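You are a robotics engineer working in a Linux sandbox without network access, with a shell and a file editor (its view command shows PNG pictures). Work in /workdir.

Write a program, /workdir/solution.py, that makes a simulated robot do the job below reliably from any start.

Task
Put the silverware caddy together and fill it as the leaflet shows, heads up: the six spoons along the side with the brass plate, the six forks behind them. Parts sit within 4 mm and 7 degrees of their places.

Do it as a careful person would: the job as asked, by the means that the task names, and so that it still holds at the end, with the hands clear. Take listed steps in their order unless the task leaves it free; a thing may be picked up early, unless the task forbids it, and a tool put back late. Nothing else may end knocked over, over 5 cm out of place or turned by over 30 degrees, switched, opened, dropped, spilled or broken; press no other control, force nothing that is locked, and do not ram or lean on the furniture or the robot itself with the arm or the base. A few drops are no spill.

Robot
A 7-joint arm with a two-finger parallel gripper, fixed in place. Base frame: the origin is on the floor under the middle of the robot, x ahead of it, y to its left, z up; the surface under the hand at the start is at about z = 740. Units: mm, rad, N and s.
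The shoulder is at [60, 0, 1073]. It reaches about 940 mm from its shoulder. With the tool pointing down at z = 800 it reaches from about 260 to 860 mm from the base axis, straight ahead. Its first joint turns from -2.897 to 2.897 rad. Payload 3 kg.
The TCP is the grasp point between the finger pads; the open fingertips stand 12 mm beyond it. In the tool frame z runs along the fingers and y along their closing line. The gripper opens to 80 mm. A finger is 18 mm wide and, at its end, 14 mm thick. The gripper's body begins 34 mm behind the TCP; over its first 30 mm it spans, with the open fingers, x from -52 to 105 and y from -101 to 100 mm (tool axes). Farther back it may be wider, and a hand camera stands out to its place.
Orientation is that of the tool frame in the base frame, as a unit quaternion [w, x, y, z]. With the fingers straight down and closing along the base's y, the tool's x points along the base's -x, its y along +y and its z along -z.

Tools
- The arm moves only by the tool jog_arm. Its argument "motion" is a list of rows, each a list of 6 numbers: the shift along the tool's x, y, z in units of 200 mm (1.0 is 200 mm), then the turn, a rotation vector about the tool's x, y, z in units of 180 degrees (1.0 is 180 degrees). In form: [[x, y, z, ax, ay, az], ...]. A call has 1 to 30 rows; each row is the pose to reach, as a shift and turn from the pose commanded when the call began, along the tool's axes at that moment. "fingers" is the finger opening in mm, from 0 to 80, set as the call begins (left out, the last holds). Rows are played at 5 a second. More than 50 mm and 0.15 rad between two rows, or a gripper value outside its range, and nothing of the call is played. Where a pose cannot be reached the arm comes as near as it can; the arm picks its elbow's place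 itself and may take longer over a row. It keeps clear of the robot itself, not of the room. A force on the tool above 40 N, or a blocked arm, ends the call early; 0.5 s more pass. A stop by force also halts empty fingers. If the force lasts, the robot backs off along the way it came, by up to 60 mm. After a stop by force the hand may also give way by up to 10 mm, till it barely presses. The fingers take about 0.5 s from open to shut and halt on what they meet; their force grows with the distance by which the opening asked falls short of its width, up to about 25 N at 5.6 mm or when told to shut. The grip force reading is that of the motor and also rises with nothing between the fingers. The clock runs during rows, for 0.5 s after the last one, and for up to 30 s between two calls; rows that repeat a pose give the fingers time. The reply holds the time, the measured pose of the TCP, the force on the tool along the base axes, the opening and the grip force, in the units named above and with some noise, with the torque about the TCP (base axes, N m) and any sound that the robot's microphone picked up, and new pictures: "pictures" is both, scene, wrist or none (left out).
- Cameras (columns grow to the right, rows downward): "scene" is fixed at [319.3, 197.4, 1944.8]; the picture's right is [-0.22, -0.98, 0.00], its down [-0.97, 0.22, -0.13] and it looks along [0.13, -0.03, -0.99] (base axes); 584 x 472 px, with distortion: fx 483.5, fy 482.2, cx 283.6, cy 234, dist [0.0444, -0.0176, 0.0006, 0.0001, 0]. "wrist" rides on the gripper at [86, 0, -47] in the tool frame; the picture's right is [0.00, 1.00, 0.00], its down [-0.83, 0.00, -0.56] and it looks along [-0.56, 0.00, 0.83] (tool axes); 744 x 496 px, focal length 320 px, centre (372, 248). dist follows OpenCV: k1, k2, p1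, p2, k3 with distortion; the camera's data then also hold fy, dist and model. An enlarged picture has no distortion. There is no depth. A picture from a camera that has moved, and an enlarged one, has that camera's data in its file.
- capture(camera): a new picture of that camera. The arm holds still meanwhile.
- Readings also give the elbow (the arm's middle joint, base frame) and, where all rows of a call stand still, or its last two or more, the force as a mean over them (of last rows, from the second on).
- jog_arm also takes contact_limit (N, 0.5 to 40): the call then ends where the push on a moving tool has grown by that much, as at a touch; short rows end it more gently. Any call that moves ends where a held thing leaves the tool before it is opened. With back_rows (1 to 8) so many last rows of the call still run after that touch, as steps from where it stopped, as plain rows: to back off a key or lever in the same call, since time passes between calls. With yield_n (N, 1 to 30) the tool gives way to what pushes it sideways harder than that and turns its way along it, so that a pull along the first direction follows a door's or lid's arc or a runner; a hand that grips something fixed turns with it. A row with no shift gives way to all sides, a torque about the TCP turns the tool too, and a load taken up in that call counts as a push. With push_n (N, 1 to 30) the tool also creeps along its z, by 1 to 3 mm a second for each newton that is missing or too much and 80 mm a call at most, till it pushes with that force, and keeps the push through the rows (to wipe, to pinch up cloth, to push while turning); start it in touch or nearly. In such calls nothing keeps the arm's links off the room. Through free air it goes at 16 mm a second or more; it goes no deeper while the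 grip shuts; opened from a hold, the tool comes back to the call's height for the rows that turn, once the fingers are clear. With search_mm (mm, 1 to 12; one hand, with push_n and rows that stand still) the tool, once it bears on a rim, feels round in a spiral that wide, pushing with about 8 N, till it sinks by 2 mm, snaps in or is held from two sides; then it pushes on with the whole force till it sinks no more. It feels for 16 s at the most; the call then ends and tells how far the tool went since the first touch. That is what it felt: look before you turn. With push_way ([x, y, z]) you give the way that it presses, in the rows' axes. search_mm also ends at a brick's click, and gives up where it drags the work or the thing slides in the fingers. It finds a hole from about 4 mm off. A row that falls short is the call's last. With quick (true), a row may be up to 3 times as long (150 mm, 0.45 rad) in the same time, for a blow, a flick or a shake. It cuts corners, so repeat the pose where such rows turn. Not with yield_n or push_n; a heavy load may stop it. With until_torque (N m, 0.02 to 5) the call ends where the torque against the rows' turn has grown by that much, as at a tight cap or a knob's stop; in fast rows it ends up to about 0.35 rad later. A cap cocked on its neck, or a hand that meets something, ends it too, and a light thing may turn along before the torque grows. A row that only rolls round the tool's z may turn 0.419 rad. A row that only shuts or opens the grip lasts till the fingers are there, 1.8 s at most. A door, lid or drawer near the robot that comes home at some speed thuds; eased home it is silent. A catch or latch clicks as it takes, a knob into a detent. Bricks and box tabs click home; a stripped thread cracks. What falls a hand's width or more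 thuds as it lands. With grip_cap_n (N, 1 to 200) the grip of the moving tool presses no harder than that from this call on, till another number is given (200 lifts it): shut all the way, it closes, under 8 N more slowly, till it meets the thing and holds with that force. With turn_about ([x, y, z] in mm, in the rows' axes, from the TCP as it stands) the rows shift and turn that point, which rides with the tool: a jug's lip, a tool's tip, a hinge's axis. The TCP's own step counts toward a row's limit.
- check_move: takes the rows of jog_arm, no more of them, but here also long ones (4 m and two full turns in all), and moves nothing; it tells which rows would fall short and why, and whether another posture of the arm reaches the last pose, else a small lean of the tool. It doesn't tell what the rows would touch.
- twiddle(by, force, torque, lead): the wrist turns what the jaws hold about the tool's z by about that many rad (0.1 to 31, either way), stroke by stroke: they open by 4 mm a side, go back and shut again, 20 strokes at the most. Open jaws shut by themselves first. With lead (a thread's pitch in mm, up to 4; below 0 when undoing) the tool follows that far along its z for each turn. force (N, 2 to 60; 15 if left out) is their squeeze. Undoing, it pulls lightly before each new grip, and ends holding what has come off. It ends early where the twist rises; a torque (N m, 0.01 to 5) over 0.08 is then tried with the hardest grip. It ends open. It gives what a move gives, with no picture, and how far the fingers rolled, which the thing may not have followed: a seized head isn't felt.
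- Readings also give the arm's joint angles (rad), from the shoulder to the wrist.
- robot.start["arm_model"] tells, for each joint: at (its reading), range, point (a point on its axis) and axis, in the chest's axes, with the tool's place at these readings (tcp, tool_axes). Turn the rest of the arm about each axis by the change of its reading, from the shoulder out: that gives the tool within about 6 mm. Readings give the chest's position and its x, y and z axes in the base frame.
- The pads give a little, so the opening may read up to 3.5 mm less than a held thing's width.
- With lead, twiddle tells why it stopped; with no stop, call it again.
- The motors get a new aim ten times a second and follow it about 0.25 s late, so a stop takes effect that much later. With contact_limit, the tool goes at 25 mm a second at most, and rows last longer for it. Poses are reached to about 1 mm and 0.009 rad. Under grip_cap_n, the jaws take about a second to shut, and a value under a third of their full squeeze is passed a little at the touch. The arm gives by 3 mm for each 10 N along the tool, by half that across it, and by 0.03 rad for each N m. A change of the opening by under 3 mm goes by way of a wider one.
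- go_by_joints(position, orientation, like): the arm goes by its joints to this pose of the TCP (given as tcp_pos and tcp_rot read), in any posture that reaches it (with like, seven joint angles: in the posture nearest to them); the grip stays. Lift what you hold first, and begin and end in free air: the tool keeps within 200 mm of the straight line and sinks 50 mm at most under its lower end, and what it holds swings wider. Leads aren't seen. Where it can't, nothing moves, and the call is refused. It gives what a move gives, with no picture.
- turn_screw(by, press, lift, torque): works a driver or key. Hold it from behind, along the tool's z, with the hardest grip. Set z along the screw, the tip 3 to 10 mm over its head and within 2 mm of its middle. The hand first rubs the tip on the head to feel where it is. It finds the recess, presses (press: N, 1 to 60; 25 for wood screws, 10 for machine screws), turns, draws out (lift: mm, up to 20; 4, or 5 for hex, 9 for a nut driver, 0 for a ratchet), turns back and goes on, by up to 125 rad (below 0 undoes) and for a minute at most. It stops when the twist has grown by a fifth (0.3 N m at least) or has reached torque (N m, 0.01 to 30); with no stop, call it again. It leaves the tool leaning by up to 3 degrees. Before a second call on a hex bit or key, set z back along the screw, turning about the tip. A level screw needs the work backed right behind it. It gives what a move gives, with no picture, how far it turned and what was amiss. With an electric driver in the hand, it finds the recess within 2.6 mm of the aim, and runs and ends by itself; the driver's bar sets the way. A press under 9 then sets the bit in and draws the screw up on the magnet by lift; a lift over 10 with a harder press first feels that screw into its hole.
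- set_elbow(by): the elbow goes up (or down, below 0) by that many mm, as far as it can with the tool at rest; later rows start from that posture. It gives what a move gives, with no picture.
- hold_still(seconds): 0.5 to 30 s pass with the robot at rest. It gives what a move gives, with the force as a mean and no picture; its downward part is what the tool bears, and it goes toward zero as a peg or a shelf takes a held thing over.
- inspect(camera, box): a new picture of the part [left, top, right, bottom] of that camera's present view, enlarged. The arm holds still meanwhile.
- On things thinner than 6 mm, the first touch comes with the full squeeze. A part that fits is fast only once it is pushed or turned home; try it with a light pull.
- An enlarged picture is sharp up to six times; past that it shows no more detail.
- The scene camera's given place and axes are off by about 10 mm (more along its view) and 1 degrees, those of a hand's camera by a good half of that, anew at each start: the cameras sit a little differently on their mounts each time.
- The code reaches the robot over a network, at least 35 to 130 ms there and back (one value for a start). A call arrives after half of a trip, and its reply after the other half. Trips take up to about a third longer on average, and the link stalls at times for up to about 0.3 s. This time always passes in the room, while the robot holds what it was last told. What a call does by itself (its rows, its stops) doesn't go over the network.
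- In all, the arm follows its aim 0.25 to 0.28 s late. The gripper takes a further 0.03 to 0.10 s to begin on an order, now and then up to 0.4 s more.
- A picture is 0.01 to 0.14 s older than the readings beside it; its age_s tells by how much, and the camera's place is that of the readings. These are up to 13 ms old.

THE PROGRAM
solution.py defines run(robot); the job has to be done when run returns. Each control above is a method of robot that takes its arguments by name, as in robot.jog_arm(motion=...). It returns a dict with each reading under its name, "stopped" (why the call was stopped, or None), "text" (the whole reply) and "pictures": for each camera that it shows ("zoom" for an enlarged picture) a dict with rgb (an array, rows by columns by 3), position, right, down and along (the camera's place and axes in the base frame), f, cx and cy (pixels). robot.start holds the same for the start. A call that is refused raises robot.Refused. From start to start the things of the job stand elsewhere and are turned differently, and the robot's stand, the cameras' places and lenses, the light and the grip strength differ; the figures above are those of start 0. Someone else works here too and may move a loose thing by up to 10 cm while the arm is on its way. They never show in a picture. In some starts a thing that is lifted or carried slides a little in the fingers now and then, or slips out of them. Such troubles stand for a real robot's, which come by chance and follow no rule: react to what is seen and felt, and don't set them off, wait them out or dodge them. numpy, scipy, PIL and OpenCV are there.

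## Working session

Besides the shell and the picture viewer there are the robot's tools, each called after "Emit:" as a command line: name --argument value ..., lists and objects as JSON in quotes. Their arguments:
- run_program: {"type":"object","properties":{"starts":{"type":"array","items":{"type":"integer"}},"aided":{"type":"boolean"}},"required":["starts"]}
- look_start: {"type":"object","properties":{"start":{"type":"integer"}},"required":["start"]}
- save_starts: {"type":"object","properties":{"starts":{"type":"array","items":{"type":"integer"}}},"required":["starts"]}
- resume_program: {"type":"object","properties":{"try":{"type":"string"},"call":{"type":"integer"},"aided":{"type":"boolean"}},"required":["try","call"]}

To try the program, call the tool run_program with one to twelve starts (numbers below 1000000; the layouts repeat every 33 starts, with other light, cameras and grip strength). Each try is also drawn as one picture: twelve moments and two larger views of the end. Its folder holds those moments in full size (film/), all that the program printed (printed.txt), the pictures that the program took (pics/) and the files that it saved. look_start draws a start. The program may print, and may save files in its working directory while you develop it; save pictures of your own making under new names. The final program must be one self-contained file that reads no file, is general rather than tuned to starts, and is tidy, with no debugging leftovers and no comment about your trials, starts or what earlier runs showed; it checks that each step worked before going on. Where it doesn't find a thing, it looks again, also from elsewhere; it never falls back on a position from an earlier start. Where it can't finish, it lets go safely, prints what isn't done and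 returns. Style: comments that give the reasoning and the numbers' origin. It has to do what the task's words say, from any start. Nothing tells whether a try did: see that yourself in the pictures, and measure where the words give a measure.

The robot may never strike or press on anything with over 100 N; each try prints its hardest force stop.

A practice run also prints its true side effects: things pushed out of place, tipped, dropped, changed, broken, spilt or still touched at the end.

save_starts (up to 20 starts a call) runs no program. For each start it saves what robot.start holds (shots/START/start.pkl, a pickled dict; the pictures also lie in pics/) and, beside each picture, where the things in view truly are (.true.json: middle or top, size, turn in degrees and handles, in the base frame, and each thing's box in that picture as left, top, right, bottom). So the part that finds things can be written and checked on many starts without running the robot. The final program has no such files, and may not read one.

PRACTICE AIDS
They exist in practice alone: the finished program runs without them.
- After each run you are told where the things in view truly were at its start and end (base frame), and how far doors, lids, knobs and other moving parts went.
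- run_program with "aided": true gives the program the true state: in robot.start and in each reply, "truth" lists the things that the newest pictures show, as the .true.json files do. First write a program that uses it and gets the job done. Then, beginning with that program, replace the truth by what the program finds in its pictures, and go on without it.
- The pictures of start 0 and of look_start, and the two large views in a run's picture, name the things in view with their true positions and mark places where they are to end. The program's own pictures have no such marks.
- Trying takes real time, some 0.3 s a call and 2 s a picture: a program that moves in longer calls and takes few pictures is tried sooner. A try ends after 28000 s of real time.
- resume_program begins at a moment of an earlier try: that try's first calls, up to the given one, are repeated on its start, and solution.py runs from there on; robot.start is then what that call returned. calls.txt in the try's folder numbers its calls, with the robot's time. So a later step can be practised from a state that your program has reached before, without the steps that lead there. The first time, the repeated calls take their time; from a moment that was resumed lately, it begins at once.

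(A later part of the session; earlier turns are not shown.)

```bash
cd /workdir; ls; wc -l src/* dev/*.py; cat dev/build.sh; cat src/a_kit.py
```

```text
dev
pics
runs
shots
solution.py
src
start0
   285 src/a_kit.py
   415 src/b_see.py
   185 src/c_arm.py
   267 src/d_job.py
   126 src/e_hands.py
   187 src/f_job.py
    12 dev/e1.py
     7 dev/e2.py
    14 dev/e3.py
    21 dev/e4.py
    17 dev/e5.py
    34 dev/e6.py
    53 dev/e7.py
    29 dev/e8.py
    20 dev/e9.py
    28 dev/lay.py
    14 dev/list.py
    22 dev/m2.py
    16 dev/m3.py
    94 dev/meas.py
    12 dev/mont.py
    34 dev/off.py
     7 dev/show.py
    30 dev/sim.py
    16 dev/t1.py
    20 dev/t10.py
    10 dev/t2.py
    17 dev/t3.py
    38 dev/t4.py
    13 dev/t5.py
    16 dev/t6.py
     6 dev/t7.py
    24 dev/t8.py
    13 dev/t9.py
    49 dev/wrap.py
    12 dev/x1.py
    23 dev/x2.py
    31 dev/x3.py
    36 dev/x4.py
    43 dev/xlib.py
  2296 total
#!/bin/bash
# dev/build.sh [experiment.py]  : dev build;  dev/build.sh final : the clean program
cd /workdir
if [ "$1" = final ]; then cat src/*.py | grep -v '#DBG' > solution.py
else cat src/*.py dev/wrap.py ${1:-dev/main.py} > solution.py; fi
python3 -m py_compile solution.py && wc -l solution.py; rm -rf __pycache__
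"""Build the silverware caddy and fill it, in the order of the leaflet.

The hand camera is first calibrated on the caddy's base. Then the two ends go
into the slots, the two rails onto the pegs, the forks into the row away from
the brass plate and the spoons into the row beside it. A piece of cutlery lies
flat but has to go in upright, so it is pinched lightly by the edges of its
head and raised with its handle's end resting on the table: it swings down
between the fingers and can be lowered into its hole from above.

Every part is looked for afresh before it is gripped, measured in the hand
before it is fitted, and looked at in its place afterwards.

Lengths are in mm. Poses are 4 x 4 matrices in the robot's base frame.
"""

import itertools

import cv2
import numpy as np
from scipy.ndimage import map_coordinates
from scipy.spatial import ConvexHull
from scipy.spatial.transform import Rotation

UP = np.array([0.0, 0.0, 1.0])


class Trouble(Exception):
    """A step did not go as planned; the message says what was seen or felt."""


# ---------------------------------------------------------------- poses

def shift(x=0.0, y=0.0, z=0.0):
    pose = np.eye(4)
    pose[:3, 3] = x, y, z
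    return pose


def turn(x=0.0, y=0.0, z=0.0):
    """Rotation by a rotation vector in degrees."""
    pose = np.eye(4)
    pose[:3, :3] = Rotation.from_rotvec([x, y, z], degrees=True).as_matrix()
    return pose


def twist(six):
    """Pose from a shift in mm and a rotation vector in degrees."""
    return shift(*six[:3]) @ turn(*six[3:])


def inverse(pose):
    return np.linalg.inv(pose)


def carry(pose, points):
    """Points given in the frame of the pose, in the outer frame."""
    return np.asarray(points, float) @ pose[:3, :3].T + pose[:3, 3]


def rotation_vector(pose):
    return Rotation.from_matrix(pose[:3, :3]).as_rotvec(degrees=True)


def norm(vectors):
    return np.linalg.norm(vectors, axis=-1)


def wrap(angle, period=360.0):
    return (angle + period / 2) % period - period / 2


def heading(vector):
    return np.degrees(np.arctan2(vector[1], vector[0]))


def direction(angle):
    return turn(z=angle)[:3, 0]


def angle_between(a, b):
    return np.degrees(np.arctan2(norm(np.cross(a, b)), np.dot(a, b)))


def placed_at(pose, point):
    """The same orientation at another point."""
    return shift(*(point - pose[:3, 3])) @ pose


# ---------------------------------------------------------------- the kit
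# All sizes were measured on the parts in enlarged, rectified pictures.

# Weights on red, green and blue that make a surface stand out from its
# surroundings. They are used on differences across an edge, so that neither
# the brightness nor the colour cast of a camera matters.
RED = np.array([1.0, -1.0, 0.0])
GREEN = np.array([-1.0, 1.0, 0.0])
WOOD = np.array([1.0, 0.0, -1.0])
DARK = np.array([-1.0, -1.0, -1.0]) / 3
PINE = np.array([GREEN, DARK / 3])      # either will do: at a glancing angle the green paint is just dark


class Solid:
    """A convex lump of a part: its faces, and points along its edges."""

    def __init__(self, corners, colour=None, spacing=3.0):
        corners = np.array(corners, float)
        hull = ConvexHull(corners)
        self.colour = colour
        self.corners = corners[hull.vertices]
        self.faces = np.unique(hull.equations.round(4), axis=0)
        rows = []
        for face, neighbours in enumerate(hull.neighbors):
            for k, other in enumerate(neighbours):
                first, second = hull.equations[[face, other], :3]
                if other < face or first @ second > 0.9999:
                    continue
                a, b = corners[np.delete(hull.simplices[face], k)]
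                count = int(np.ceil(norm(b - a) / spacing))
                for part in (np.arange(count) + 0.5) / count:
                    rows.append([a + part * (b - a), (b - a) / norm(b - a), first, second])
        self.points, self.tangents, self.first, self.second = np.array(rows).transpose(1, 0, 2)

    def entry(self, eye, points, margin=0.0):
        """Where rays from the eye enter the solid: 1 at their point, inf for a miss."""
        room = margin - (self.faces[:, :3] @ eye + self.faces[:, 3])
        rate = (points - eye) @ self.faces[:, :3].T
        crossing = room / np.where(abs(rate) < 1e-9, 1e-9, rate)
        enter = np.where(rate < 0, crossing, 0.0).max(1)
        leave = np.where(rate < 0, np.inf, crossing).min(1)
        return np.where(enter < leave, enter, np.inf)


class Shape:
    """A part: convex solids, and the rims of the holes in its top face."""

    def __init__(self, solids, rims=()):
        self.solids = solids
        self.corners = np.vstack([solid.corners for solid in solids])
        self.points = np.vstack([self.corners] + [solid.points for solid in solids])
        self.low, self.high = self.corners.min(0), self.corners.max(0)
        self.middle = (self.low + self.high) / 2
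        self.rims = np.vstack(rims) if rims else np.zeros((0, 2, 3))


def block(xs, ys, zs, colour=None):
    return Solid(list(itertools.product(xs, ys, zs)), colour)


def lathe(profile, colour=None, x=0.0, sides=20):
    """A round solid along z, from pairs of radius and height."""
    ring = [direction(angle) for angle in np.arange(sides) * 360 / sides]
    return Solid([r * way + [x, 0, z] for r, z in profile for way in ring], colour)


def plate(outline, faces, colour=None):
    """A flat solid, from pairs of half width and height, between two values of y."""
    return Solid([(side * x, y, z) for x, z in outline for side in (-1, 1) for y in faces], colour)


def round_rim(x, y, z, radius):
    angles = np.arange(20) * 18
    return np.array([[radius * direction(a) + [x, y, z], direction(a + 90)] for a in angles])


def slot_rim(x):
    long = [[[x + side * 6.5, y, 0], [0, 1, 0]] for side in (-1, 1) for y in range(-15, 16, 3)]
    short = [[[x + dx, side * 18.5, 0], [1, 0, 0]] for side in (-1, 1) for dx in (-3, 0, 3)]
    return np.array(long + short, float)


HOLES_X = (-110.0, -66.0, -22.0, 22.0, 66.0, 110.0)   # along the base, 44 apart
ROW_Y = {"spoon": -34.0, "fork": 34.0}                # the brass plate is on the side of -y
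SLOT_X = 147.0
BASE_HEIGHT = 26.0
SOCKET_DEPTH = 12.0
TENON = 15.0
SHOULDER_HEIGHT = 52.0      # the rails rest on the ends this far over the base
PEG_TOP = 69.0
RAIL_THICKNESS = 12.0
HOLDER_HEIGHT = 21.0
HANDLE_RADIUS = 7.5
HANDLE_LENGTH = 96.0
CUTLERY = ("fork", "spoon")

# Each part's kind, x and y on the base, in the order of the leaflet.
PLACES = ([("end", x, 0.0) for x in (-SLOT_X, SLOT_X)] + [("rail", 0.0, ROW_Y[kind]) for kind in CUTLERY]
          + [(kind, x, ROW_Y[kind]) for kind in CUTLERY for x in HOLES_X])

# Origin in the middle of the top face.
BASE = Shape([block((-165, 165), (-62, 62), (-BASE_HEIGHT, 0), DARK)],
             [round_rim(x, y, 0, 9.25) for x in HOLES_X for y in ROW_Y.values()]
             + [slot_rim(-SLOT_X), slot_rim(SLOT_X)])

# Origin in the middle of the body's underside, x along its width.
END = Shape([plate([(55.7, 0), (55.7, 12), (48.5, SHOULDER_HEIGHT)], (-6, 6), PINE),
             plate([(17.3, SHOULDER_HEIGHT), (7.7, 73.5)], (-6, 6), PINE),
             plate([(13.8, 73.5), (5, 94.5)], (-6, 6), PINE),
             plate([(9.5, 94.5), (0.2, 119)], (-6, 6), PINE),
             block((-18, 18), (-6, 6), (-TENON, 0))]
            + [lathe([(4, SHOULDER_HEIGHT), (4, PEG_TOP)], x=y, sides=10) for y in ROW_Y.values()])

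# The wooden block that an end stands in at first, in the frame of that end.
HOLDER = Shape([block((-40, 40), (-31, 31), (-HOLDER_HEIGHT, 0))])

# Origin in the middle of the underside, x along its length.
RAIL = Shape([block((-160, 160), (-15, 15), (0, RAIL_THICKNESS), WOOD)],
             [round_rim(x, 0, RAIL_THICKNESS, 9.25) for x in HOLES_X]
             + [round_rim(x, 0, RAIL_THICKNESS, 5) for x in (-SLOT_X, SLOT_X)])

# Origin at the handle's end, z toward the head, the hollow side toward -y.
HANDLE = lathe([(4.5, 0), (6.7, 1.2), (HANDLE_RADIUS, 3.5), (HANDLE_RADIUS, HANDLE_LENGTH)], RED)
STEM = [HANDLE, lathe([(7.5, HANDLE_LENGTH), (5, 108)], sides=10), plate([(3.5, 108), (3.5, 133)], (-2, 2))]
FORK = Shape(STEM + [plate([(4, 133), (12, 145), (12, 153), (10.5, 190)], (-4, 3))])
SPOON = Shape(STEM + [plate([(17.5 * np.sin(a), 157.5 - 27.5 * np.cos(a))
                             for a in np.radians(np.arange(10, 171, 20))], (-4, 2))])

# A piece on a table at z = 0, hollow side up, its head toward x.
LYING = shift(z=HANDLE_RADIUS) @ turn(z=-90) @ turn(x=-90)

SHAPES = {"base": BASE, "end": END, "holder": HOLDER, "rail": RAIL, "fork": FORK, "spoon": SPOON}


def seat_of(place):
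    """The pose, in the base's frame, of the part that belongs in a place."""
    kind, x, y = place
    if kind == "end":
        return shift(x, y) @ turn(z=90)
    return shift(x, y, SHOULDER_HEIGHT if kind == "rail" else -SOCKET_DEPTH)


class Thing:
    """A part, where it is believed to be, and from what distance it was measured (inf: only glimpsed)."""

    def __init__(self, kind, pose):
        self.kind, self.pose, self.distance = kind, pose, np.inf

    @property
    def shape(self):
        return SHAPES[self.kind]

    @property
    def middle(self):
        return carry(self.pose, self.shape.middle)

    @property
    def points(self):
        return carry(self.pose, self.shape.points)

    def overlaps(self, other):
        """Whether the two can only be one and the same thing, seen twice."""
        if self.kind in CUTLERY and other.kind in CUTLERY:
            apart = carry(inverse(self.pose), carry(other.pose, [0, 0, HANDLE_LENGTH / 2]))
            return norm(apart[:2]) < 12 and abs(apart[2] - HANDLE_LENGTH / 2) < 80
        apart = abs(carry(inverse(self.pose), other.middle) - self.shape.middle)
        return self.kind == other.kind and apart[0] < 0.7 * self.shape.high[0] * 2 and norm(apart[1:]) < 25


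FINGERTIP = 12.0        # beyond the TCP


def hand_boxes(opening):
    """The hand as boxes in the tool frame, each as its lowest and highest corner.

    Fingertips, body width and camera reach are the robot's data. The fingers
    thicken from 14 to 27 mm toward the body, which is 64 mm deep but for a
    narrow middle; both were read from pictures of the hand.
    """
    boxes = [[(-33, -101, -100), (33, 101, -34)],
             [(-52, -20, -100), (105, 20, -34)],
             [(-75, -75, -200), (75, 75, -100)]]
    inner = opening / 2
    for half, thick, top, tip in ((9, 14, -7, 12), (10, 20, -15, -7), (11, 27, -34, -15)):
        boxes += [[(-half, inner, top), (half, inner + thick, tip)],
                  [(-half, -inner - thick, top), (half, -inner, tip)]]
    return np.array(boxes, float)


def gap(boxes, pose, points):
    """Least distance of the points from boxes that ride on the pose; below 0 inside."""
    local = carry(inverse(pose), points)
    local = local[norm(local) < 330]
    if not len(local):
        return np.inf
    outside = np.maximum(boxes[:, None, 0] - local, local - boxes[:, None, 1])
    return float((norm(np.maximum(outside, 0)) + np.minimum(outside.max(2), 0)).min())
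```

```bash
cd /workdir; cat src/c_arm.py src/d_job.py
```

```text
# ---------------------------------------------------------------- the arm

def tool_pose(point, yaw, lean=0.0):
    """The fingers down at the point, the camera looking toward the yaw.

    With a lean the fingertips point that way too, by so many degrees.
    """
    return shift(*point) @ turn(z=yaw) @ turn(y=180 - lean)


def yaw_of(pose):
    return heading(pose[:3, 1]) - 90


def is_level(pose):
    """Whether the fingers point more sideways than down."""
    return pose[2, 2] > -0.6


def raised(pose, height):
    return shift(z=height) @ pose


def between(start, goal, stride):
    """Poses along the straight way to the goal, within a row's 50 mm and 0.15 rad."""
    way, spin = goal[:3, 3] - start[:3, 3], rotation_vector(inverse(start) @ goal)
    count = int(max(norm(way) / stride, norm(spin) / min(8.0, stride))) + 1
    return [shift(*way * part) @ start @ turn(*spin * part) for part in np.arange(1, count + 1) / count]


class Arm:
    """Moves the tool to poses in the base frame.

    Rows count from the pose last commanded, which the robot does not report,
    so it is kept here as the aim.
    """

    # From the robot's arm model: the wrist's centre lies 207 mm behind the TCP
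    # and 88 mm off the tool's axis, and at most 719 mm from the shoulder.
    WRIST_BEHIND, WRIST_ASIDE, STRETCH = 207.0, 88.0, 719.0
    # What the last joint allows, seen from the line out from the shoulder, less some margin.
    SWIVEL = (-112.0, 202.0)

    def __init__(self, robot):
        self.robot = robot
        self.reading = robot.start
        self.aim = self.pose
        self.shoulder = np.add(robot.start["chest position"], robot.start["arm_model"]["point"][1])

    @property
    def pose(self):
        w, x, y, z = self.reading["tcp_rot"]
        pose = shift(*self.reading["tcp_pos"])
        pose[:3, :3] = Rotation.from_quat([x, y, z, w]).as_matrix()
        return pose

    @property
    def opening(self):
        return self.reading["width"]

    def bearing(self, point):
        return heading(point - self.shoulder)

    def radius(self, point):
        return norm((point - self.shoulder)[:2])

    def around(self, bearing, radius, height):
        return np.append((self.shoulder + radius * direction(bearing))[:2], height)

    def swivel(self, pose):
        """The hand's turn from the line out from the shoulder, cut where the last joint cannot go."""
        middle = 0 if is_level(pose) else 45
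        return wrap(yaw_of(pose) - self.bearing(pose[:3, 3]) - middle) + middle

    def offline(self, pose):
        """How far to the side the axis of a level hand passes the shoulder."""
        return abs(carry(inverse(pose), self.shoulder)[1])

    def slack(self, pose):
        """How much farther than this pose the arm could stretch."""
        x, y, z = carry(inverse(pose), self.shoulder)
        return self.STRETCH - np.hypot(z + self.WRIST_BEHIND, np.hypot(x, y) - self.WRIST_ASIDE)

    def reaches(self, pose, slack=10.0):
        if is_level(pose):
            # Joint 5 ends 16 degrees short of a half turn, so no posture
            # serves if the hand's axis passes within 110 mm of the shoulder.
            return self.slack(pose) > slack and self.offline(pose) > 200
        # Leaning outward by over 22 degrees, the wrist comes straight unless the arm is stretched out.
        straight = pose[:3, 2] @ direction(self.bearing(pose[:3, 3])) > np.sin(np.radians(22)) and self.slack(pose) > 50
        return (self.slack(pose) > slack and self.radius(pose[:3, 3]) > 240 and not straight
                and self.SWIVEL[0] < self.swivel(pose) < self.SWIVEL[1])

    def sweep(self, start, goal, stride=45.0):
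        """Poses round the shoulder to the goal, the hand turning the way its last joint allows."""
        if is_level(start) != is_level(goal):
            # The wrist only comes level while the fingers point across the arm.
            across = np.clip(self.swivel(start if is_level(start) else goal), -90, 90)
            point = (start[:3, 3] + goal[:3, 3]) / 2
            halfway = tool_pose(point, self.bearing(point) + across, -45)
            return self.arc(start, halfway, stride) + self.arc(halfway, goal, stride)
        return self.arc(start, goal, stride)

    def arc(self, start, goal, stride):
        def polar(pose):
            point = pose[:3, 3]
            return np.array([self.bearing(point), self.radius(point), point[2], self.swivel(pose)])

        first, change = polar(start), polar(goal) - polar(start)
        change[0] = wrap(change[0])
        tilts = [turn(z=-yaw_of(pose)) @ placed_at(pose, np.zeros(3)) for pose in (start, goal)]
        tilting = rotation_vector(inverse(tilts[0]) @ tilts[1])
        length = norm([np.radians(change[0]) * max(first[1], first[1] + change[1]), *change[1:3]])
        count = int(max(length / stride, (abs(change[0] + change[3]) + norm(tilting)) / 8)) + 1
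        poses = []
        for part in np.arange(1, count + 1) / count:
            bearing, radius, height, swivel = first + change * part
            poses.append(shift(*self.around(bearing, radius, height)) @ turn(z=bearing + swivel)
                         @ tilts[0] @ turn(*tilting * part))
        return poses

    def play(self, poses, picture=False, **options):
        """Go through the poses; gives why the robot stopped early, or None."""
        for first in range(0, len(poses), 30):
            chunk = poses[first:first + 30]
            steps = [inverse(self.aim) @ pose for pose in chunk]
            rows = [[*map(float, step[:3, 3] / 200), *map(float, rotation_vector(step) / 180)] for step in steps]
            if picture and first + 30 >= len(poses):
                options["pictures"] = "wrist"
            self.reading = self.robot.jog_arm(motion=rows, **options)
            if self.reading["stopped"]:
                self.aim = self.pose
                return self.reading["stopped"]
            self.aim = chunk[-1]
        return None

    def follow(self, poses, **options):
        """Go through the poses, where nothing should be in the way."""
        stopped = self.play(poses, **options)
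        if stopped:
            raise Trouble(f"the move was {stopped.split(';')[0]}")
        miss = inverse(self.aim) @ self.pose
        # The arm lags a fast move by up to 3 mm; much more means that it could not follow.
        if norm(miss[:3, 3]) > 15:
            self.aim = self.pose
            raise Trouble("the arm fell short of its aim")
        # A stop leaves the aim known only roughly, and the miss tells by how
        # much. But each move also lands some 0.5 mm off at random, so only
        # half of the miss is believed at a time.
        self.aim = self.aim @ twist(np.append(miss[:3, 3], rotation_vector(miss)) / 2)

    def move(self, goal, stride=40.0, **options):
        self.follow(between(self.aim, goal, stride), **options)

    def touch(self, goal, force=3.0, stride=2.0):
        """Creep toward the goal; gives whether something was met on the way.

        A stop takes effect 0.25 s late and the arm yields 0.3 mm to the
        newton, so 2 mm a row adds some 8 N to the force asked for.
        """
        stopped = self.play(between(self.aim, goal, stride), contact_limit=force)
        if stopped and "left the tool" in stopped:
            raise Trouble("the part slipped out of the fingers")
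        return bool(stopped)

    def feel_for_hole(self):
        """Let the robot press the held part on a rim and feel round until it sinks."""
        self.play([self.aim] * 5, push_n=8.0, search_mm=4.0)
        self.aim = self.pose

    def settle(self, goal, tolerance=0.5, point=(0, 0, 0)):
        """Go to the goal over again until a point that rides on the tool is where the goal has it."""
        for _ in range(5):
            self.move(goal, stride=8.0)
            miss = carry(goal, point) - carry(self.pose, point)
            if norm(miss[:2]) < tolerance and abs(miss[2]) < 2 * tolerance:
                break

    def fingers(self, opening, force=200.0):
        """Open or shut the fingers and wait for them; gives the opening then read."""
        # A light grip takes over a second to shut.
        self.follow([self.aim] * (10 if force < 10 else 3), fingers=float(opening), grip_cap_n=force)
        return self.opening


# ---------------------------------------------------------------- knowing where things are

FIRST_TABLE_HEIGHT = 740.0      # as the robot's data give it; felt exactly later


class Bench:
    """The arm, its camera, and what is known of the things on the table."""

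    def __init__(self, robot):
        self.arm = Arm(robot)
        self.mount = NOMINAL_MOUNT
        self.table = FIRST_TABLE_HEIGHT
        self.base = None
        self.loose = []         # things lying about
        self.holders = []
        self.vacated = []       # poses of a lying piece on table that has been cleared
        self.staged = None      # a piece that stands in the caddy on its way to its place
        self.fitted = []        # the places of the caddy that have their part
        self.held = None        # the part in the hand, with its pose in the tool frame

    # ------------------------------------------------------------ things

    def caddy(self):
        """The base and what has been put on it."""
        if self.base is None:
            return []
        seats = [(place[0], seat_of(place)) for place in self.fitted] + [self.staged] * bool(self.staged)
        return [self.base] + [Thing(kind, self.base.pose @ seat) for kind, seat in seats]

    def things(self):
        return self.caddy() + self.loose + self.holders

    def load(self):
        """The held part in the base frame, as a list of one or none."""
        return [Thing(self.held.kind, self.arm.pose @ self.held.pose)] if self.held else []

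    def obstacles(self, but=None):
        return np.vstack([np.zeros((0, 3))] + [thing.points for thing in self.things() if thing is not but])

    # ------------------------------------------------------------ travelling

    def travel(self, goal, opening=None, **options):
        """Go up, across and down to the goal, no higher than it takes to pass 20 mm clear of everything."""
        arm = self.arm
        boxes = hand_boxes(arm.opening if opening is None else opening)
        if self.held:
            lumps = [carry(self.held.pose, solid.corners) for solid in self.held.shape.solids]
            boxes = np.concatenate([boxes, [(lump.min(0), lump.max(0)) for lump in lumps]])
        points = self.obstacles()
        start = arm.aim
        for height in np.arange(0, 300, 15) + max(start[2, 3], goal[2, 3]):
            first, last = (self.within_reach(raised(pose, height - pose[2, 3])) for pose in (start, goal))
            if min(gap(boxes, pose, points) for pose in [first] + arm.sweep(first, last, 20.0)) > 20:
                break
        else:
            raise Trouble("there is no clear way for the hand")
        # The arm cuts corners unless a row is repeated there.
        poses = between(start, first, 40) + [first] if height > start[2, 3] + 1 else []
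        poses += arm.sweep(first, last)
        if norm(last[:3, 3] - goal[:3, 3]) > 1:
            poses += [last] + between(last, goal, 40)
        if opening is not None:
            options.update(fingers=float(opening), grip_cap_n=200.0)
        arm.follow(poses + [goal] * 2, **options)

    def within_reach(self, pose):
        """The pose, drawn toward the shoulder as far as the arm's length demands."""
        inward = shift(*-4 * direction(self.arm.bearing(pose[:3, 3])))
        while self.arm.slack(pose) < 4 and self.arm.radius(pose[:3, 3]) > 300:
            pose = inward @ pose
        return pose

    # ------------------------------------------------------------ looking

    def view(self, picture):
        return View(picture, self.arm.pose, self.arm.opening, self.mount, self.table)

    def look(self):
        self.arm.follow([self.arm.aim], picture=True)
        return self.view(self.arm.reading["pictures"]["wrist"])

    def look_at(self, point, height=240.0, yaw=None, slant=14.0, lean=-8.0):
        """A picture of the point from that height over it, the line of sight so far off the vertical.

        The fingers hide what lies more than 49 degrees off the tool's axis
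        and the picture ends at -4, so slant less lean should be near 22.
        """
        yaw = self.arm.bearing(point) if yaw is None else yaw
        eye = point + height * (UP - np.tan(np.radians(slant)) * direction(yaw))
        pose = self.within_reach(tool_pose(eye, yaw, lean) @ shift(*-self.mount[:3, 3]))
        close = 260 - self.arm.radius(pose[:3, 3])
        pose = shift(*max(close, 0) * direction(self.arm.bearing(point))) @ pose
        pose = raised(pose, self.headroom(pose))
        self.travel(self.within_reach(pose), opening=None if self.held else 80, picture=True)
        return self.view(self.arm.reading["pictures"]["wrist"])

    def headroom(self, pose):
        """How far the open hand has to be raised from this pose to be well clear."""
        boxes, points = hand_boxes(80), self.obstacles()
        return next((rise for rise in range(0, 200, 10) if gap(boxes, raised(pose, rise), points) > 25), 200)

    def zoom(self, points, margin=25):
        """An enlarged picture of these points, from where the hand is."""
        self.arm.follow([self.arm.aim])
        plain = self.view(self.arm.robot.start["pictures"]["wrist"])
        pixels = np.clip(plain.project(points), 0, plain.size)
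        # The box has the picture's proportions, and past six times it shows no more.
        size = plain.size * np.clip(((np.ptp(pixels, axis=0) + 2 * margin) / plain.size).max(), 1 / 6, 1)
        corner = np.clip((pixels.min(0) + pixels.max(0) - size) / 2, 0, plain.size - size)
        box = [int(round(value)) for value in (*corner, *(corner + size))]
        return self.view(self.arm.robot.inspect(camera="wrist", box=box)["pictures"]["zoom"])

    def take_in(self, view):
        """Bring the loose things up to date from a picture; gives those that it shows whole."""
        caddy = self.caddy()
        ends = find_ends(view, caddy) if self.missing("end") else []
        tall = caddy + ends
        rails = find_long_part(view, "rail", tall) if self.missing("rail") else []
        found = [thing for thing in ends + rails + find_cutlery(view, tall)
                 if not any(thing.overlaps(part) for part in caddy[1:])]
        kept = []
        for old in self.loose:
            twins = [new for new in found if new.overlaps(old)]
            others = [thing for thing in tall if not thing.overlaps(old)]
            in_sight = view.distance(old, others) < np.inf
            gone = in_sight and agreement([view], old, others)[0] < 0.4
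            # A measure from nearer stands for as long as it matches the picture.
            if not gone and all(new.distance > 1.3 * old.distance for new in twins):
                found = [new for new in found if new not in twins]
                kept.append(old)
        self.loose = kept + found
        return [thing for thing in found if thing.distance < np.inf]

    def missing(self, kind):
        """How many parts of a kind the caddy still lacks."""
        return sum(place[0] == kind and place not in self.fitted for place in PLACES)

    def find_again(self, thing):
        """Measure a loose thing afresh; it may have been moved by up to 10 cm."""
        def alike(other):
            return other.kind == thing.kind or {other.kind, thing.kind} == set(CUTLERY)

        for farther in (0, 0, 100, 0):
            point, yaw = thing.middle, self.arm.bearing(thing.middle)
            thing.distance = np.inf
            if thing.kind == "end" and thing.pose[2, 2] > 0.5:
                # A standing end is seen best from its flat side.
                yaw += wrap(heading(thing.pose[:3, 1]) - yaw, 180)
                view = self.look_at(point, 200.0 + farther, yaw, 36, 12)
            else:
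                view = self.look_at(point, (340.0 if thing.kind == "rail" else 230.0) + farther, yaw, 20, -3)
            whole = self.take_in(view)
            near = [other for other in self.loose if alike(other) and norm(other.middle - point) < 130]
            if near:
                thing = min(near, key=lambda other: norm(other.middle - point))
                if thing in whole and norm(thing.middle - point) < 40:
                    return thing
        self.loose = [other for other in self.loose if other is not thing]
        raise Trouble(f"the {thing.kind} is not where it was")

    def search(self, kind):
        """The loose things of a kind, after looking over the table for as many as are needed to go on."""
        def known():
            return [thing for thing in self.loose if thing.kind == kind]

        bearing, radius = self.arm.bearing(self.base.middle), self.arm.radius(self.base.middle)
        spots = [self.arm.around(bearing + turned, radius + farther, self.table) for turned, farther in
                 ((0, -140), (30, -40), (-30, -40), (48, 60), (-48, 60), (15, 80), (-15, 80), (35, -200), (-35, -200))]
        while spots and not known():
            self.take_in(self.look_at(spots.pop(0), 340.0))
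        if not known() and kind in CUTLERY:
            for piece in [thing for thing in self.loose if thing.kind in CUTLERY and thing.distance > 300]:
                self.take_in(self.look_at(piece.middle, 200.0))
        if not known():
            raise Trouble(f"no loose {kind} is to be seen")
        return known()

    # ------------------------------------------------------------ the base and the camera

    def find_base(self):
        """Sweep the camera round from where the hand starts until the whole base is in a picture."""
        start = self.arm.bearing(self.arm.pose[:3, 3])
        for radius in (600, 480, 720):
            for turned in (0, 30, -30, 60, -60):
                view = self.look_at(self.arm.around(start + turned, radius, self.table), 390.0, slant=16)
                for base in find_long_part(view, "base", doubt=12):
                    if view.shows(base.points).mean() > 0.9 and agreement([view], base)[0] > 0.8:
                        point = np.append(base.pose[:2, 3], self.table + BASE_HEIGHT)
                        return Thing("base", shift(*point) @ turn(z=heading(base.pose[:3, 0])))
        raise Trouble("the base is not to be seen")

    def calibrate(self):
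        """Find the base, its brass side, the table's height and the camera's true place on the hand."""
        self.base = self.find_base()
        point = self.base.pose[:3, 3]
        yaw = self.arm.bearing(point) + wrap(heading(self.base.pose[:3, 1]) - self.arm.bearing(point), 180)
        # Turning, leaning and shifting the hand aside between the pictures
        # sets an error of the camera's place apart from one of the base's.
        left, right = np.clip([yaw + 75, yaw - 75], *self.arm.bearing(point) + np.array([-100, 100]))
        sights = [(-130, 270, left, 22, 0), (0, 260, yaw, 10, -14), (130, 270, right, 22, 0),
                  (-110, 250, yaw, 20, -4), (90, 230, yaw, 40, 12)]
        views = [self.look_at(point + aside * direction(way + 90), height, way, slant, lean)
                 for aside, height, way, slant, lean in sights]
        bases = find_long_part(views[1], "base", doubt=18)
        if not bases:
            raise Trouble("the base is not where it was")
        point = np.append(bases[0].pose[:2, 3], point[2])
        base = Thing("base", shift(*point) @ turn(z=heading(bases[0].pose[:3, 0])))
        views[1].mount = inverse(views[1].tool) @ base.pose @ inverse(bases[0].pose) @ views[1].camera
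        for view in views:
            view.mount = views[1].mount
        share, _ = fit(views, base, (20, 20, 0, 0, 0, 3), reaches=(14, 10, 8, 6, 4, 3, 2, 2),
                       mount_freedom=(10, 10, 10, 1, 1, 1))
        least = min(agreement([view], base)[0] for view in views)
        print("calib", round(share, 2), round(least, 2), base.pose[:3, 3], heading(base.pose[:3, 0]))  #DBG
        if share < 0.75 or least < 0.55:
            raise Trouble("the pictures of the base do not agree")
        self.base, self.mount = base, views[0].mount
        self.turn_to_brass(views[-1])
        self.feel_table()

    def turn_to_brass(self, view):
        """Turn the base's frame so that the brass plate is on its side of -y."""
        def brass(view):
            facing = self.base.pose @ turn(z=180 * (carry(inverse(self.base.pose), view.camera[:3, 3])[1] > 0))
            yellow = [np.median(np.log(view.colours(view.project(carry(facing, [
                (side * x, -62, z) for x in stretch for side in (-1, 1) for z in (-16, -13, -10)]))) + BLACK_LEVEL) @ WOOD)
                for stretch in (range(4, 44, 4), range(64, 104, 4))]
            print("brass", yellow)  #DBG
            # The plate is 100 mm long; the slate beside it gives the colour to compare with.
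            return facing if yellow[0] - yellow[1] > 0.25 else None

        point, yaw = self.base.pose[:3, 3], yaw_of(view.tool)
        pose = brass(view)
        for turned in (180, 0, 180):
            if pose is None:
                swivel = np.clip(wrap(yaw + turned - self.arm.bearing(point) - 45) + 45, -95, 185)
                pose = brass(self.look_at(point, 190.0, self.arm.bearing(point) + swivel, 38, 0))
        if pose is None:
            raise Trouble("the brass plate is not to be seen")
        self.base.pose = pose

    def feel_table(self):
        """Touch the middle of the base; pictures alone give heights only to a few mm."""
        above = tool_pose(self.base.pose[:3, 3] + (FINGERTIP + 12) * UP, self.arm.bearing(self.base.middle))
        self.travel(raised(above, 20), opening=0)
        self.arm.move(above)
        if not self.arm.touch(raised(above, -24)):
            raise Trouble("the base was not felt where it was seen")
        error = self.arm.pose[2, 3] - FINGERTIP - self.base.pose[2, 3]
        print("table", error)  #DBG
        self.arm.move(raised(above, 30))
        self.table += error
        self.base.pose = raised(self.base.pose, error)
        self.mount = shift(z=-error) @ self.mount

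    def track_base(self, view):
        """Check the base's place in this picture, and follow it if it has been nudged."""
        base, others = Thing("base", self.base.pose), self.caddy()[1:] + self.load() + self.loose
        before, _ = agreement([view], base, others)
        share, count = fit([view], base, others=others, reaches=(6, 4, 3, 2))
        print("track", round(before, 2), round(share, 2), count, base.pose[:3, 3] - self.base.pose[:3, 3], wrap(heading(base.pose[:3, 0]) - heading(self.base.pose[:3, 0])))  #DBG
        # One picture measures less well than the calibration did, so it counts only if it clearly differs.
        if share > max(before + 0.25, 0.7):
            self.base = base
```

```bash
cd /workdir; cat src/e_hands.py; cat dev/e9.py dev/wrap.py
```

```text
# ---------------------------------------------------------------- handling

def low_grip(x, yaw, lean=0.0):
    """The tool's pose for a part lying along x on a table at z = 0.

    With their lowest corner 1.5 mm over the table, the fingers still have half their pads on the part.
    """
    angle = np.radians(lean)
    return tool_pose([x, 0, 1.5 + FINGERTIP * np.cos(angle) + 9 * abs(np.sin(angle))], yaw, lean)


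class Hands(Bench):
    """Taking, carrying and letting go, the same for every kind of part."""

    def __init__(self, robot):
        super().__init__(robot)
        self.way_back = []      # poses of the tool that return the held part to where it was

    def room(self, poses, opening, but=None):
        """The hand's least distance from other things at these poses; -inf if one is out of reach."""
        if not all(self.arm.reaches(pose) for pose in poses):
            return -np.inf
        boxes, points = hand_boxes(opening), self.obstacles(but)
        return min(gap(boxes, pose, points) for pose in poses)

    def grasp(self, thing, grip, opening, width, force=200.0):
        """Take a thing of that width; the grip is the tool's pose in the thing's frame."""
        arm = self.arm
        goal = thing.pose @ grip
        over = thing.points[:, 2].max() + FINGERTIP + 6 - goal[2, 3]
        self.travel(raised(goal, over + 20), opening)
        arm.settle(raised(goal, over), 0.7)
        if arm.touch(goal, stride=3.0) and arm.pose[2, 3] > goal[2, 3] + 2:
            raise Trouble(f"the fingers met something on their way round the {thing.kind}")
        read = arm.fingers(0, force)
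        print("grasp", thing.kind, read, carry(inverse(arm.pose), goal[:3, 3]))  #DBG
        # The pads give, so the opening reads up to 3.5 mm too little.
        if not width - 4.5 < read < width + 2.5:
            raise Trouble(f"the fingers shut to {read:.0f} mm, not on a {thing.kind}")
        # The pads centre the thing and turn it square to them.
        x, _, z = carry(inverse(arm.pose), goal[:3, 3])
        self.held = Thing(thing.kind, shift(x, 0, z) @ inverse(grip))
        self.way_back = [arm.pose]
        if thing.kind == "rail" or thing.kind in CUTLERY and abs(thing.pose[2, 2]) < 0.5:
            self.vacated.append(thing)
        self.loose = [other for other in self.loose if other is not thing]

    def release(self, back=30.0, wider=8.0):
        """Open the fingers a little and draw them back."""
        self.held = None
        self.arm.fingers(min(self.arm.opening + wider, 80))
        self.arm.move(self.within_reach(self.arm.aim @ shift(z=-back)), stride=15.0)

    def set_down(self, path):
        """Lower the held part onto the table at the first pose, go on through the others and let go."""
        self.travel(raised(path[0], 30))
        self.arm.touch(raised(path[0], -0.5), stride=3.0)
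        if len(path) > 1:
            self.arm.follow(between(self.arm.aim, path[0], 5.0) + path[1:])
        thing = Thing(self.held.kind, self.arm.pose @ self.held.pose)
        self.loose.append(thing)
        self.release()
        return thing

    def measure_held(self, view):
        """Correct where the held part sits in the hand; it can slide and swing between the pads."""
        for reaches in ((4, 3, 2), (10, 6, 4, 3, 2), (20, 14, 10, 6, 4, 3, 2)):
            thing, = self.load()
            share, count = fit([view], thing, (3, 0.5, 3, 0.5, 5, 0.3), view.tool, reaches=reaches)
            if share > 0.75:
                break
        change = inverse(view.tool) @ thing.pose @ inverse(self.held.pose)
        print("held", share, count, change[:3, 3], rotation_vector(change), carry(change, self.held.pose[:3, 3]) - self.held.pose[:3, 3])  #DBG
        if share < 0.6:
            raise Trouble(f"the {thing.kind} is not in the hand as it was taken")
        if thing.kind not in CUTLERY:
            # Flat pads on flat faces leave no other freedom, and the grip
            # itself is better known than this measure's 3 mm or 2 degrees.
            motion = np.append(change[:3, 3], rotation_vector(change)) * [1, 0, 1, 0, 1, 0]
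            change = twist(motion * (abs(motion) > [3.5, 0, 3.5, 0, 2, 0]).any())
        self.held.pose = change @ self.held.pose

    def bring_over(self, seat, height):
        """Carry the held part over its seat on the base; gives the tool's pose with the part seated."""
        def seated():
            return self.base.pose @ seat @ inverse(self.held.pose)

        self.travel(raised(seated(), height), picture=True)
        view = self.view(self.arm.reading["pictures"]["wrist"])
        self.measure_held(view)
        self.track_base(view)
        return seated()

    def press_home(self, goal, depth):
        """Lower the held part by the depth of its joint, feeling for the way in if it lands on a rim."""
        arm = self.arm
        arm.settle(raised(goal, depth + 4), 0.5, self.held.pose[:3, 3])
        # 7 N slides a part down a chamfer and does not yet drag the base.
        arm.touch(raised(goal, -5), 7.0)
        print("stop", self.held.kind, arm.pose[:3, 3] - goal[:3, 3], arm.reading["torque"])  #DBG
        if arm.pose[2, 3] > goal[2, 3] + 2.5:
            arm.feel_for_hole()
            print("search", arm.pose[:3, 3] - goal[:3, 3])  #DBG
        if arm.pose[2, 3] > goal[2, 3] + 2.5:
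            raise Trouble(f"the {self.held.kind} stops {arm.pose[2, 3] - goal[2, 3]:.0f} mm short of its seat")

    def recover(self):
        """After any trouble, get back to an empty hand in free air."""
        arm = self.arm
        if self.held and arm.opening < 3:
            # It has fallen; somewhere under the hand is the place to look first.
            kind, point = self.held.kind, np.append(arm.pose[:2, 3], self.table)
            self.held = None
            self.loose.append(Thing(kind, shift(*point) @ (LYING if kind in CUTLERY else np.eye(4))))
        if self.held:
            try:
                arm.move(self.within_reach(raised(arm.aim, 25)), stride=8.0)
                self.set_down(self.way_back)
            except Trouble:
                if arm.opening < 3:
                    return self.recover()
                raise
        else:
            self.release(40)
def run(robot):
    robot=Proxy(robot); b=Job(robot)
    try:
        b.calibrate(); yaw=heading(b.base.pose[:3,0])
        for p in PLACES[:4]: {'end':b.fit_end,'rail':b.fit_rail}[p[0]](p)
        holes=[p for p in PLACES[4:] if abs(p[1])>100]
        hole=max(holes,key=lambda h:b.staging('spoon',h,handle_grip(90))[0]-b.arm.radius(carry(b.base.pose,[*h[1:],0]))/100); print('hole',hole,[b.staging('spoon',h,handle_grip(90))[0] for h in holes])
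        for p in [p for p in PLACES[4:] if p!=hole]+[hole]:
            for k in range(2):
                try:
                    if not b.staged: b.stand_up(p,hole)
                    b.look(); t=b.caddy()[-1]; print('staged',truth_near(robot,p[0],t.middle,30),t.middle,heading(t.pose[:3,0]))
                    b.move_over(p)
                    break
                except Trouble as e:
                    print('TROUBLE',p,e); b.look(); b.recover(); b.staged=None
            else: break
            t=b.caddy()[-1]; b.look_at(carry(t.pose,[0,0,120]),170.,None,35,5)
            print('truth',truth_near(robot,p[0],t.middle,30),t.middle,yaw,b.arm.reading['elbow'])
    except Exception: print(traceback.format_exc())


# ======== dev wrapper ========
import pickle, builtins, os, traceback, time as _time
np.set_printoptions(precision=2, suppress=True, linewidth=200)
_out = open('out.txt', 'w'); _state = {'n': 0, 't': 0}
def print(*a, **k):
    builtins.print('[%d %.0fs]' % (_state['n'], _state['t']), *[round(float(x), 2) if isinstance(x, (float, np.floating)) else x for x in a], file=_out, flush=True)
class Proxy:
    def __init__(s, robot): s._r = robot; s.start = robot.start; s.Refused = robot.Refused; s.log = open('calls.log', 'w'); s.truth = None
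    def __getattr__(s, name):
        f = getattr(s._r, name)
        def call(**kw):
            r = f(**kw); _state['n'] += 1; _state['t'] = r.get('time', _state['t'])
            if 'truth' in r: s.truth = r['truth']
            builtins.print(_state['n'], name, len(kw.get('motion', [])), {k: v for k, v in kw.items() if k != 'motion'}, '->', r.get('time'), r.get('tcp_pos'), r.get('tcp_rot'), 'F', r.get('mean force', r.get('contact_force')), 'T', r.get('torque'), 'w', r.get('width'), r.get('grip_force'), (r.get('stopped') or '')[:70], {k: v for k, v in r.items() if k not in _KNOWN} or '', file=s.log, flush=True)
            return r
        return call
_KNOWN={'stopped','text','time','tcp_pos','tcp_rot','contact_force','mean force','torque','width','grip_force','joint angles','elbow',"joints allow a turn about the tool's z of",'chest position','chest axes','pictures','truth'}
_view = Bench.view
def _logged_view(self, picture):
    v = _view(self, picture)
    if picture is not self.arm.robot.start['pictures']['wrist']:
        os.makedirs('views', exist_ok=True)
        pickle.dump(dict(picture={k: picture[k] for k in ('f', 'cx', 'cy')}, png=cv2.imencode('.png', np.asarray(picture['rgb'])[..., ::-1])[1], tool=v.tool, opening=self.arm.opening, mount=self.mount, table=self.table,
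                         things=[(t.kind, t.pose) for t in self.things()], load=[(t.kind, t.pose) for t in self.load()], truth=self.arm.robot.truth), open('views/%04d.pkl' % _state['n'], 'wb'))
    return v
Bench.view = _logged_view
def _pack(x):
    if isinstance(x, Thing): return ('THING', dict(x.__dict__))
    if isinstance(x, list): return [_pack(y) for y in x]
    return x
def _unpack(x):
    if isinstance(x, tuple) and x and isinstance(x[0], str) and x[0] == 'THING':
        t = Thing.__new__(Thing); t.__dict__.update(x[1]); return t
    if isinstance(x, list): return [_unpack(y) for y in x]
    return x
def checkpoint(job):
    os.makedirs('state', exist_ok=True)
    d = {k: _pack(v) for k, v in job.__dict__.items() if k != 'arm'}
    pickle.dump((d, job.arm.aim, job.arm.shoulder, _state['n'], job.arm.robot.start['pictures']['wrist']), open('state/%04d.pkl' % _state['n'], 'wb')); print('checkpoint')
def restore(cls, robot, path):
    d, aim, shoulder, n, pic = pickle.load(open(path, 'rb'))
    robot.start = dict(robot.start); robot.start.setdefault('arm_model', {'point': [0, [60, 0, 0]]}); robot.start['pictures'] = {'wrist': pic}
    job = cls(robot); job.__dict__.update({k: _unpack(v) for k, v in d.items()}); job.arm.aim = aim; job.arm.shoulder = shoulder; _state['n'] = n
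    return job
def truth_near(robot, name, point, radius=120):
    t = robot.truth or []; t = t['things'] if isinstance(t, dict) else t
    return [(x['name'].split()[-1], x['centre'], x['yaw'], x['tilt']) for x in t if name in x['name'] and norm(np.array(x['centre']) - point) < radius]
```

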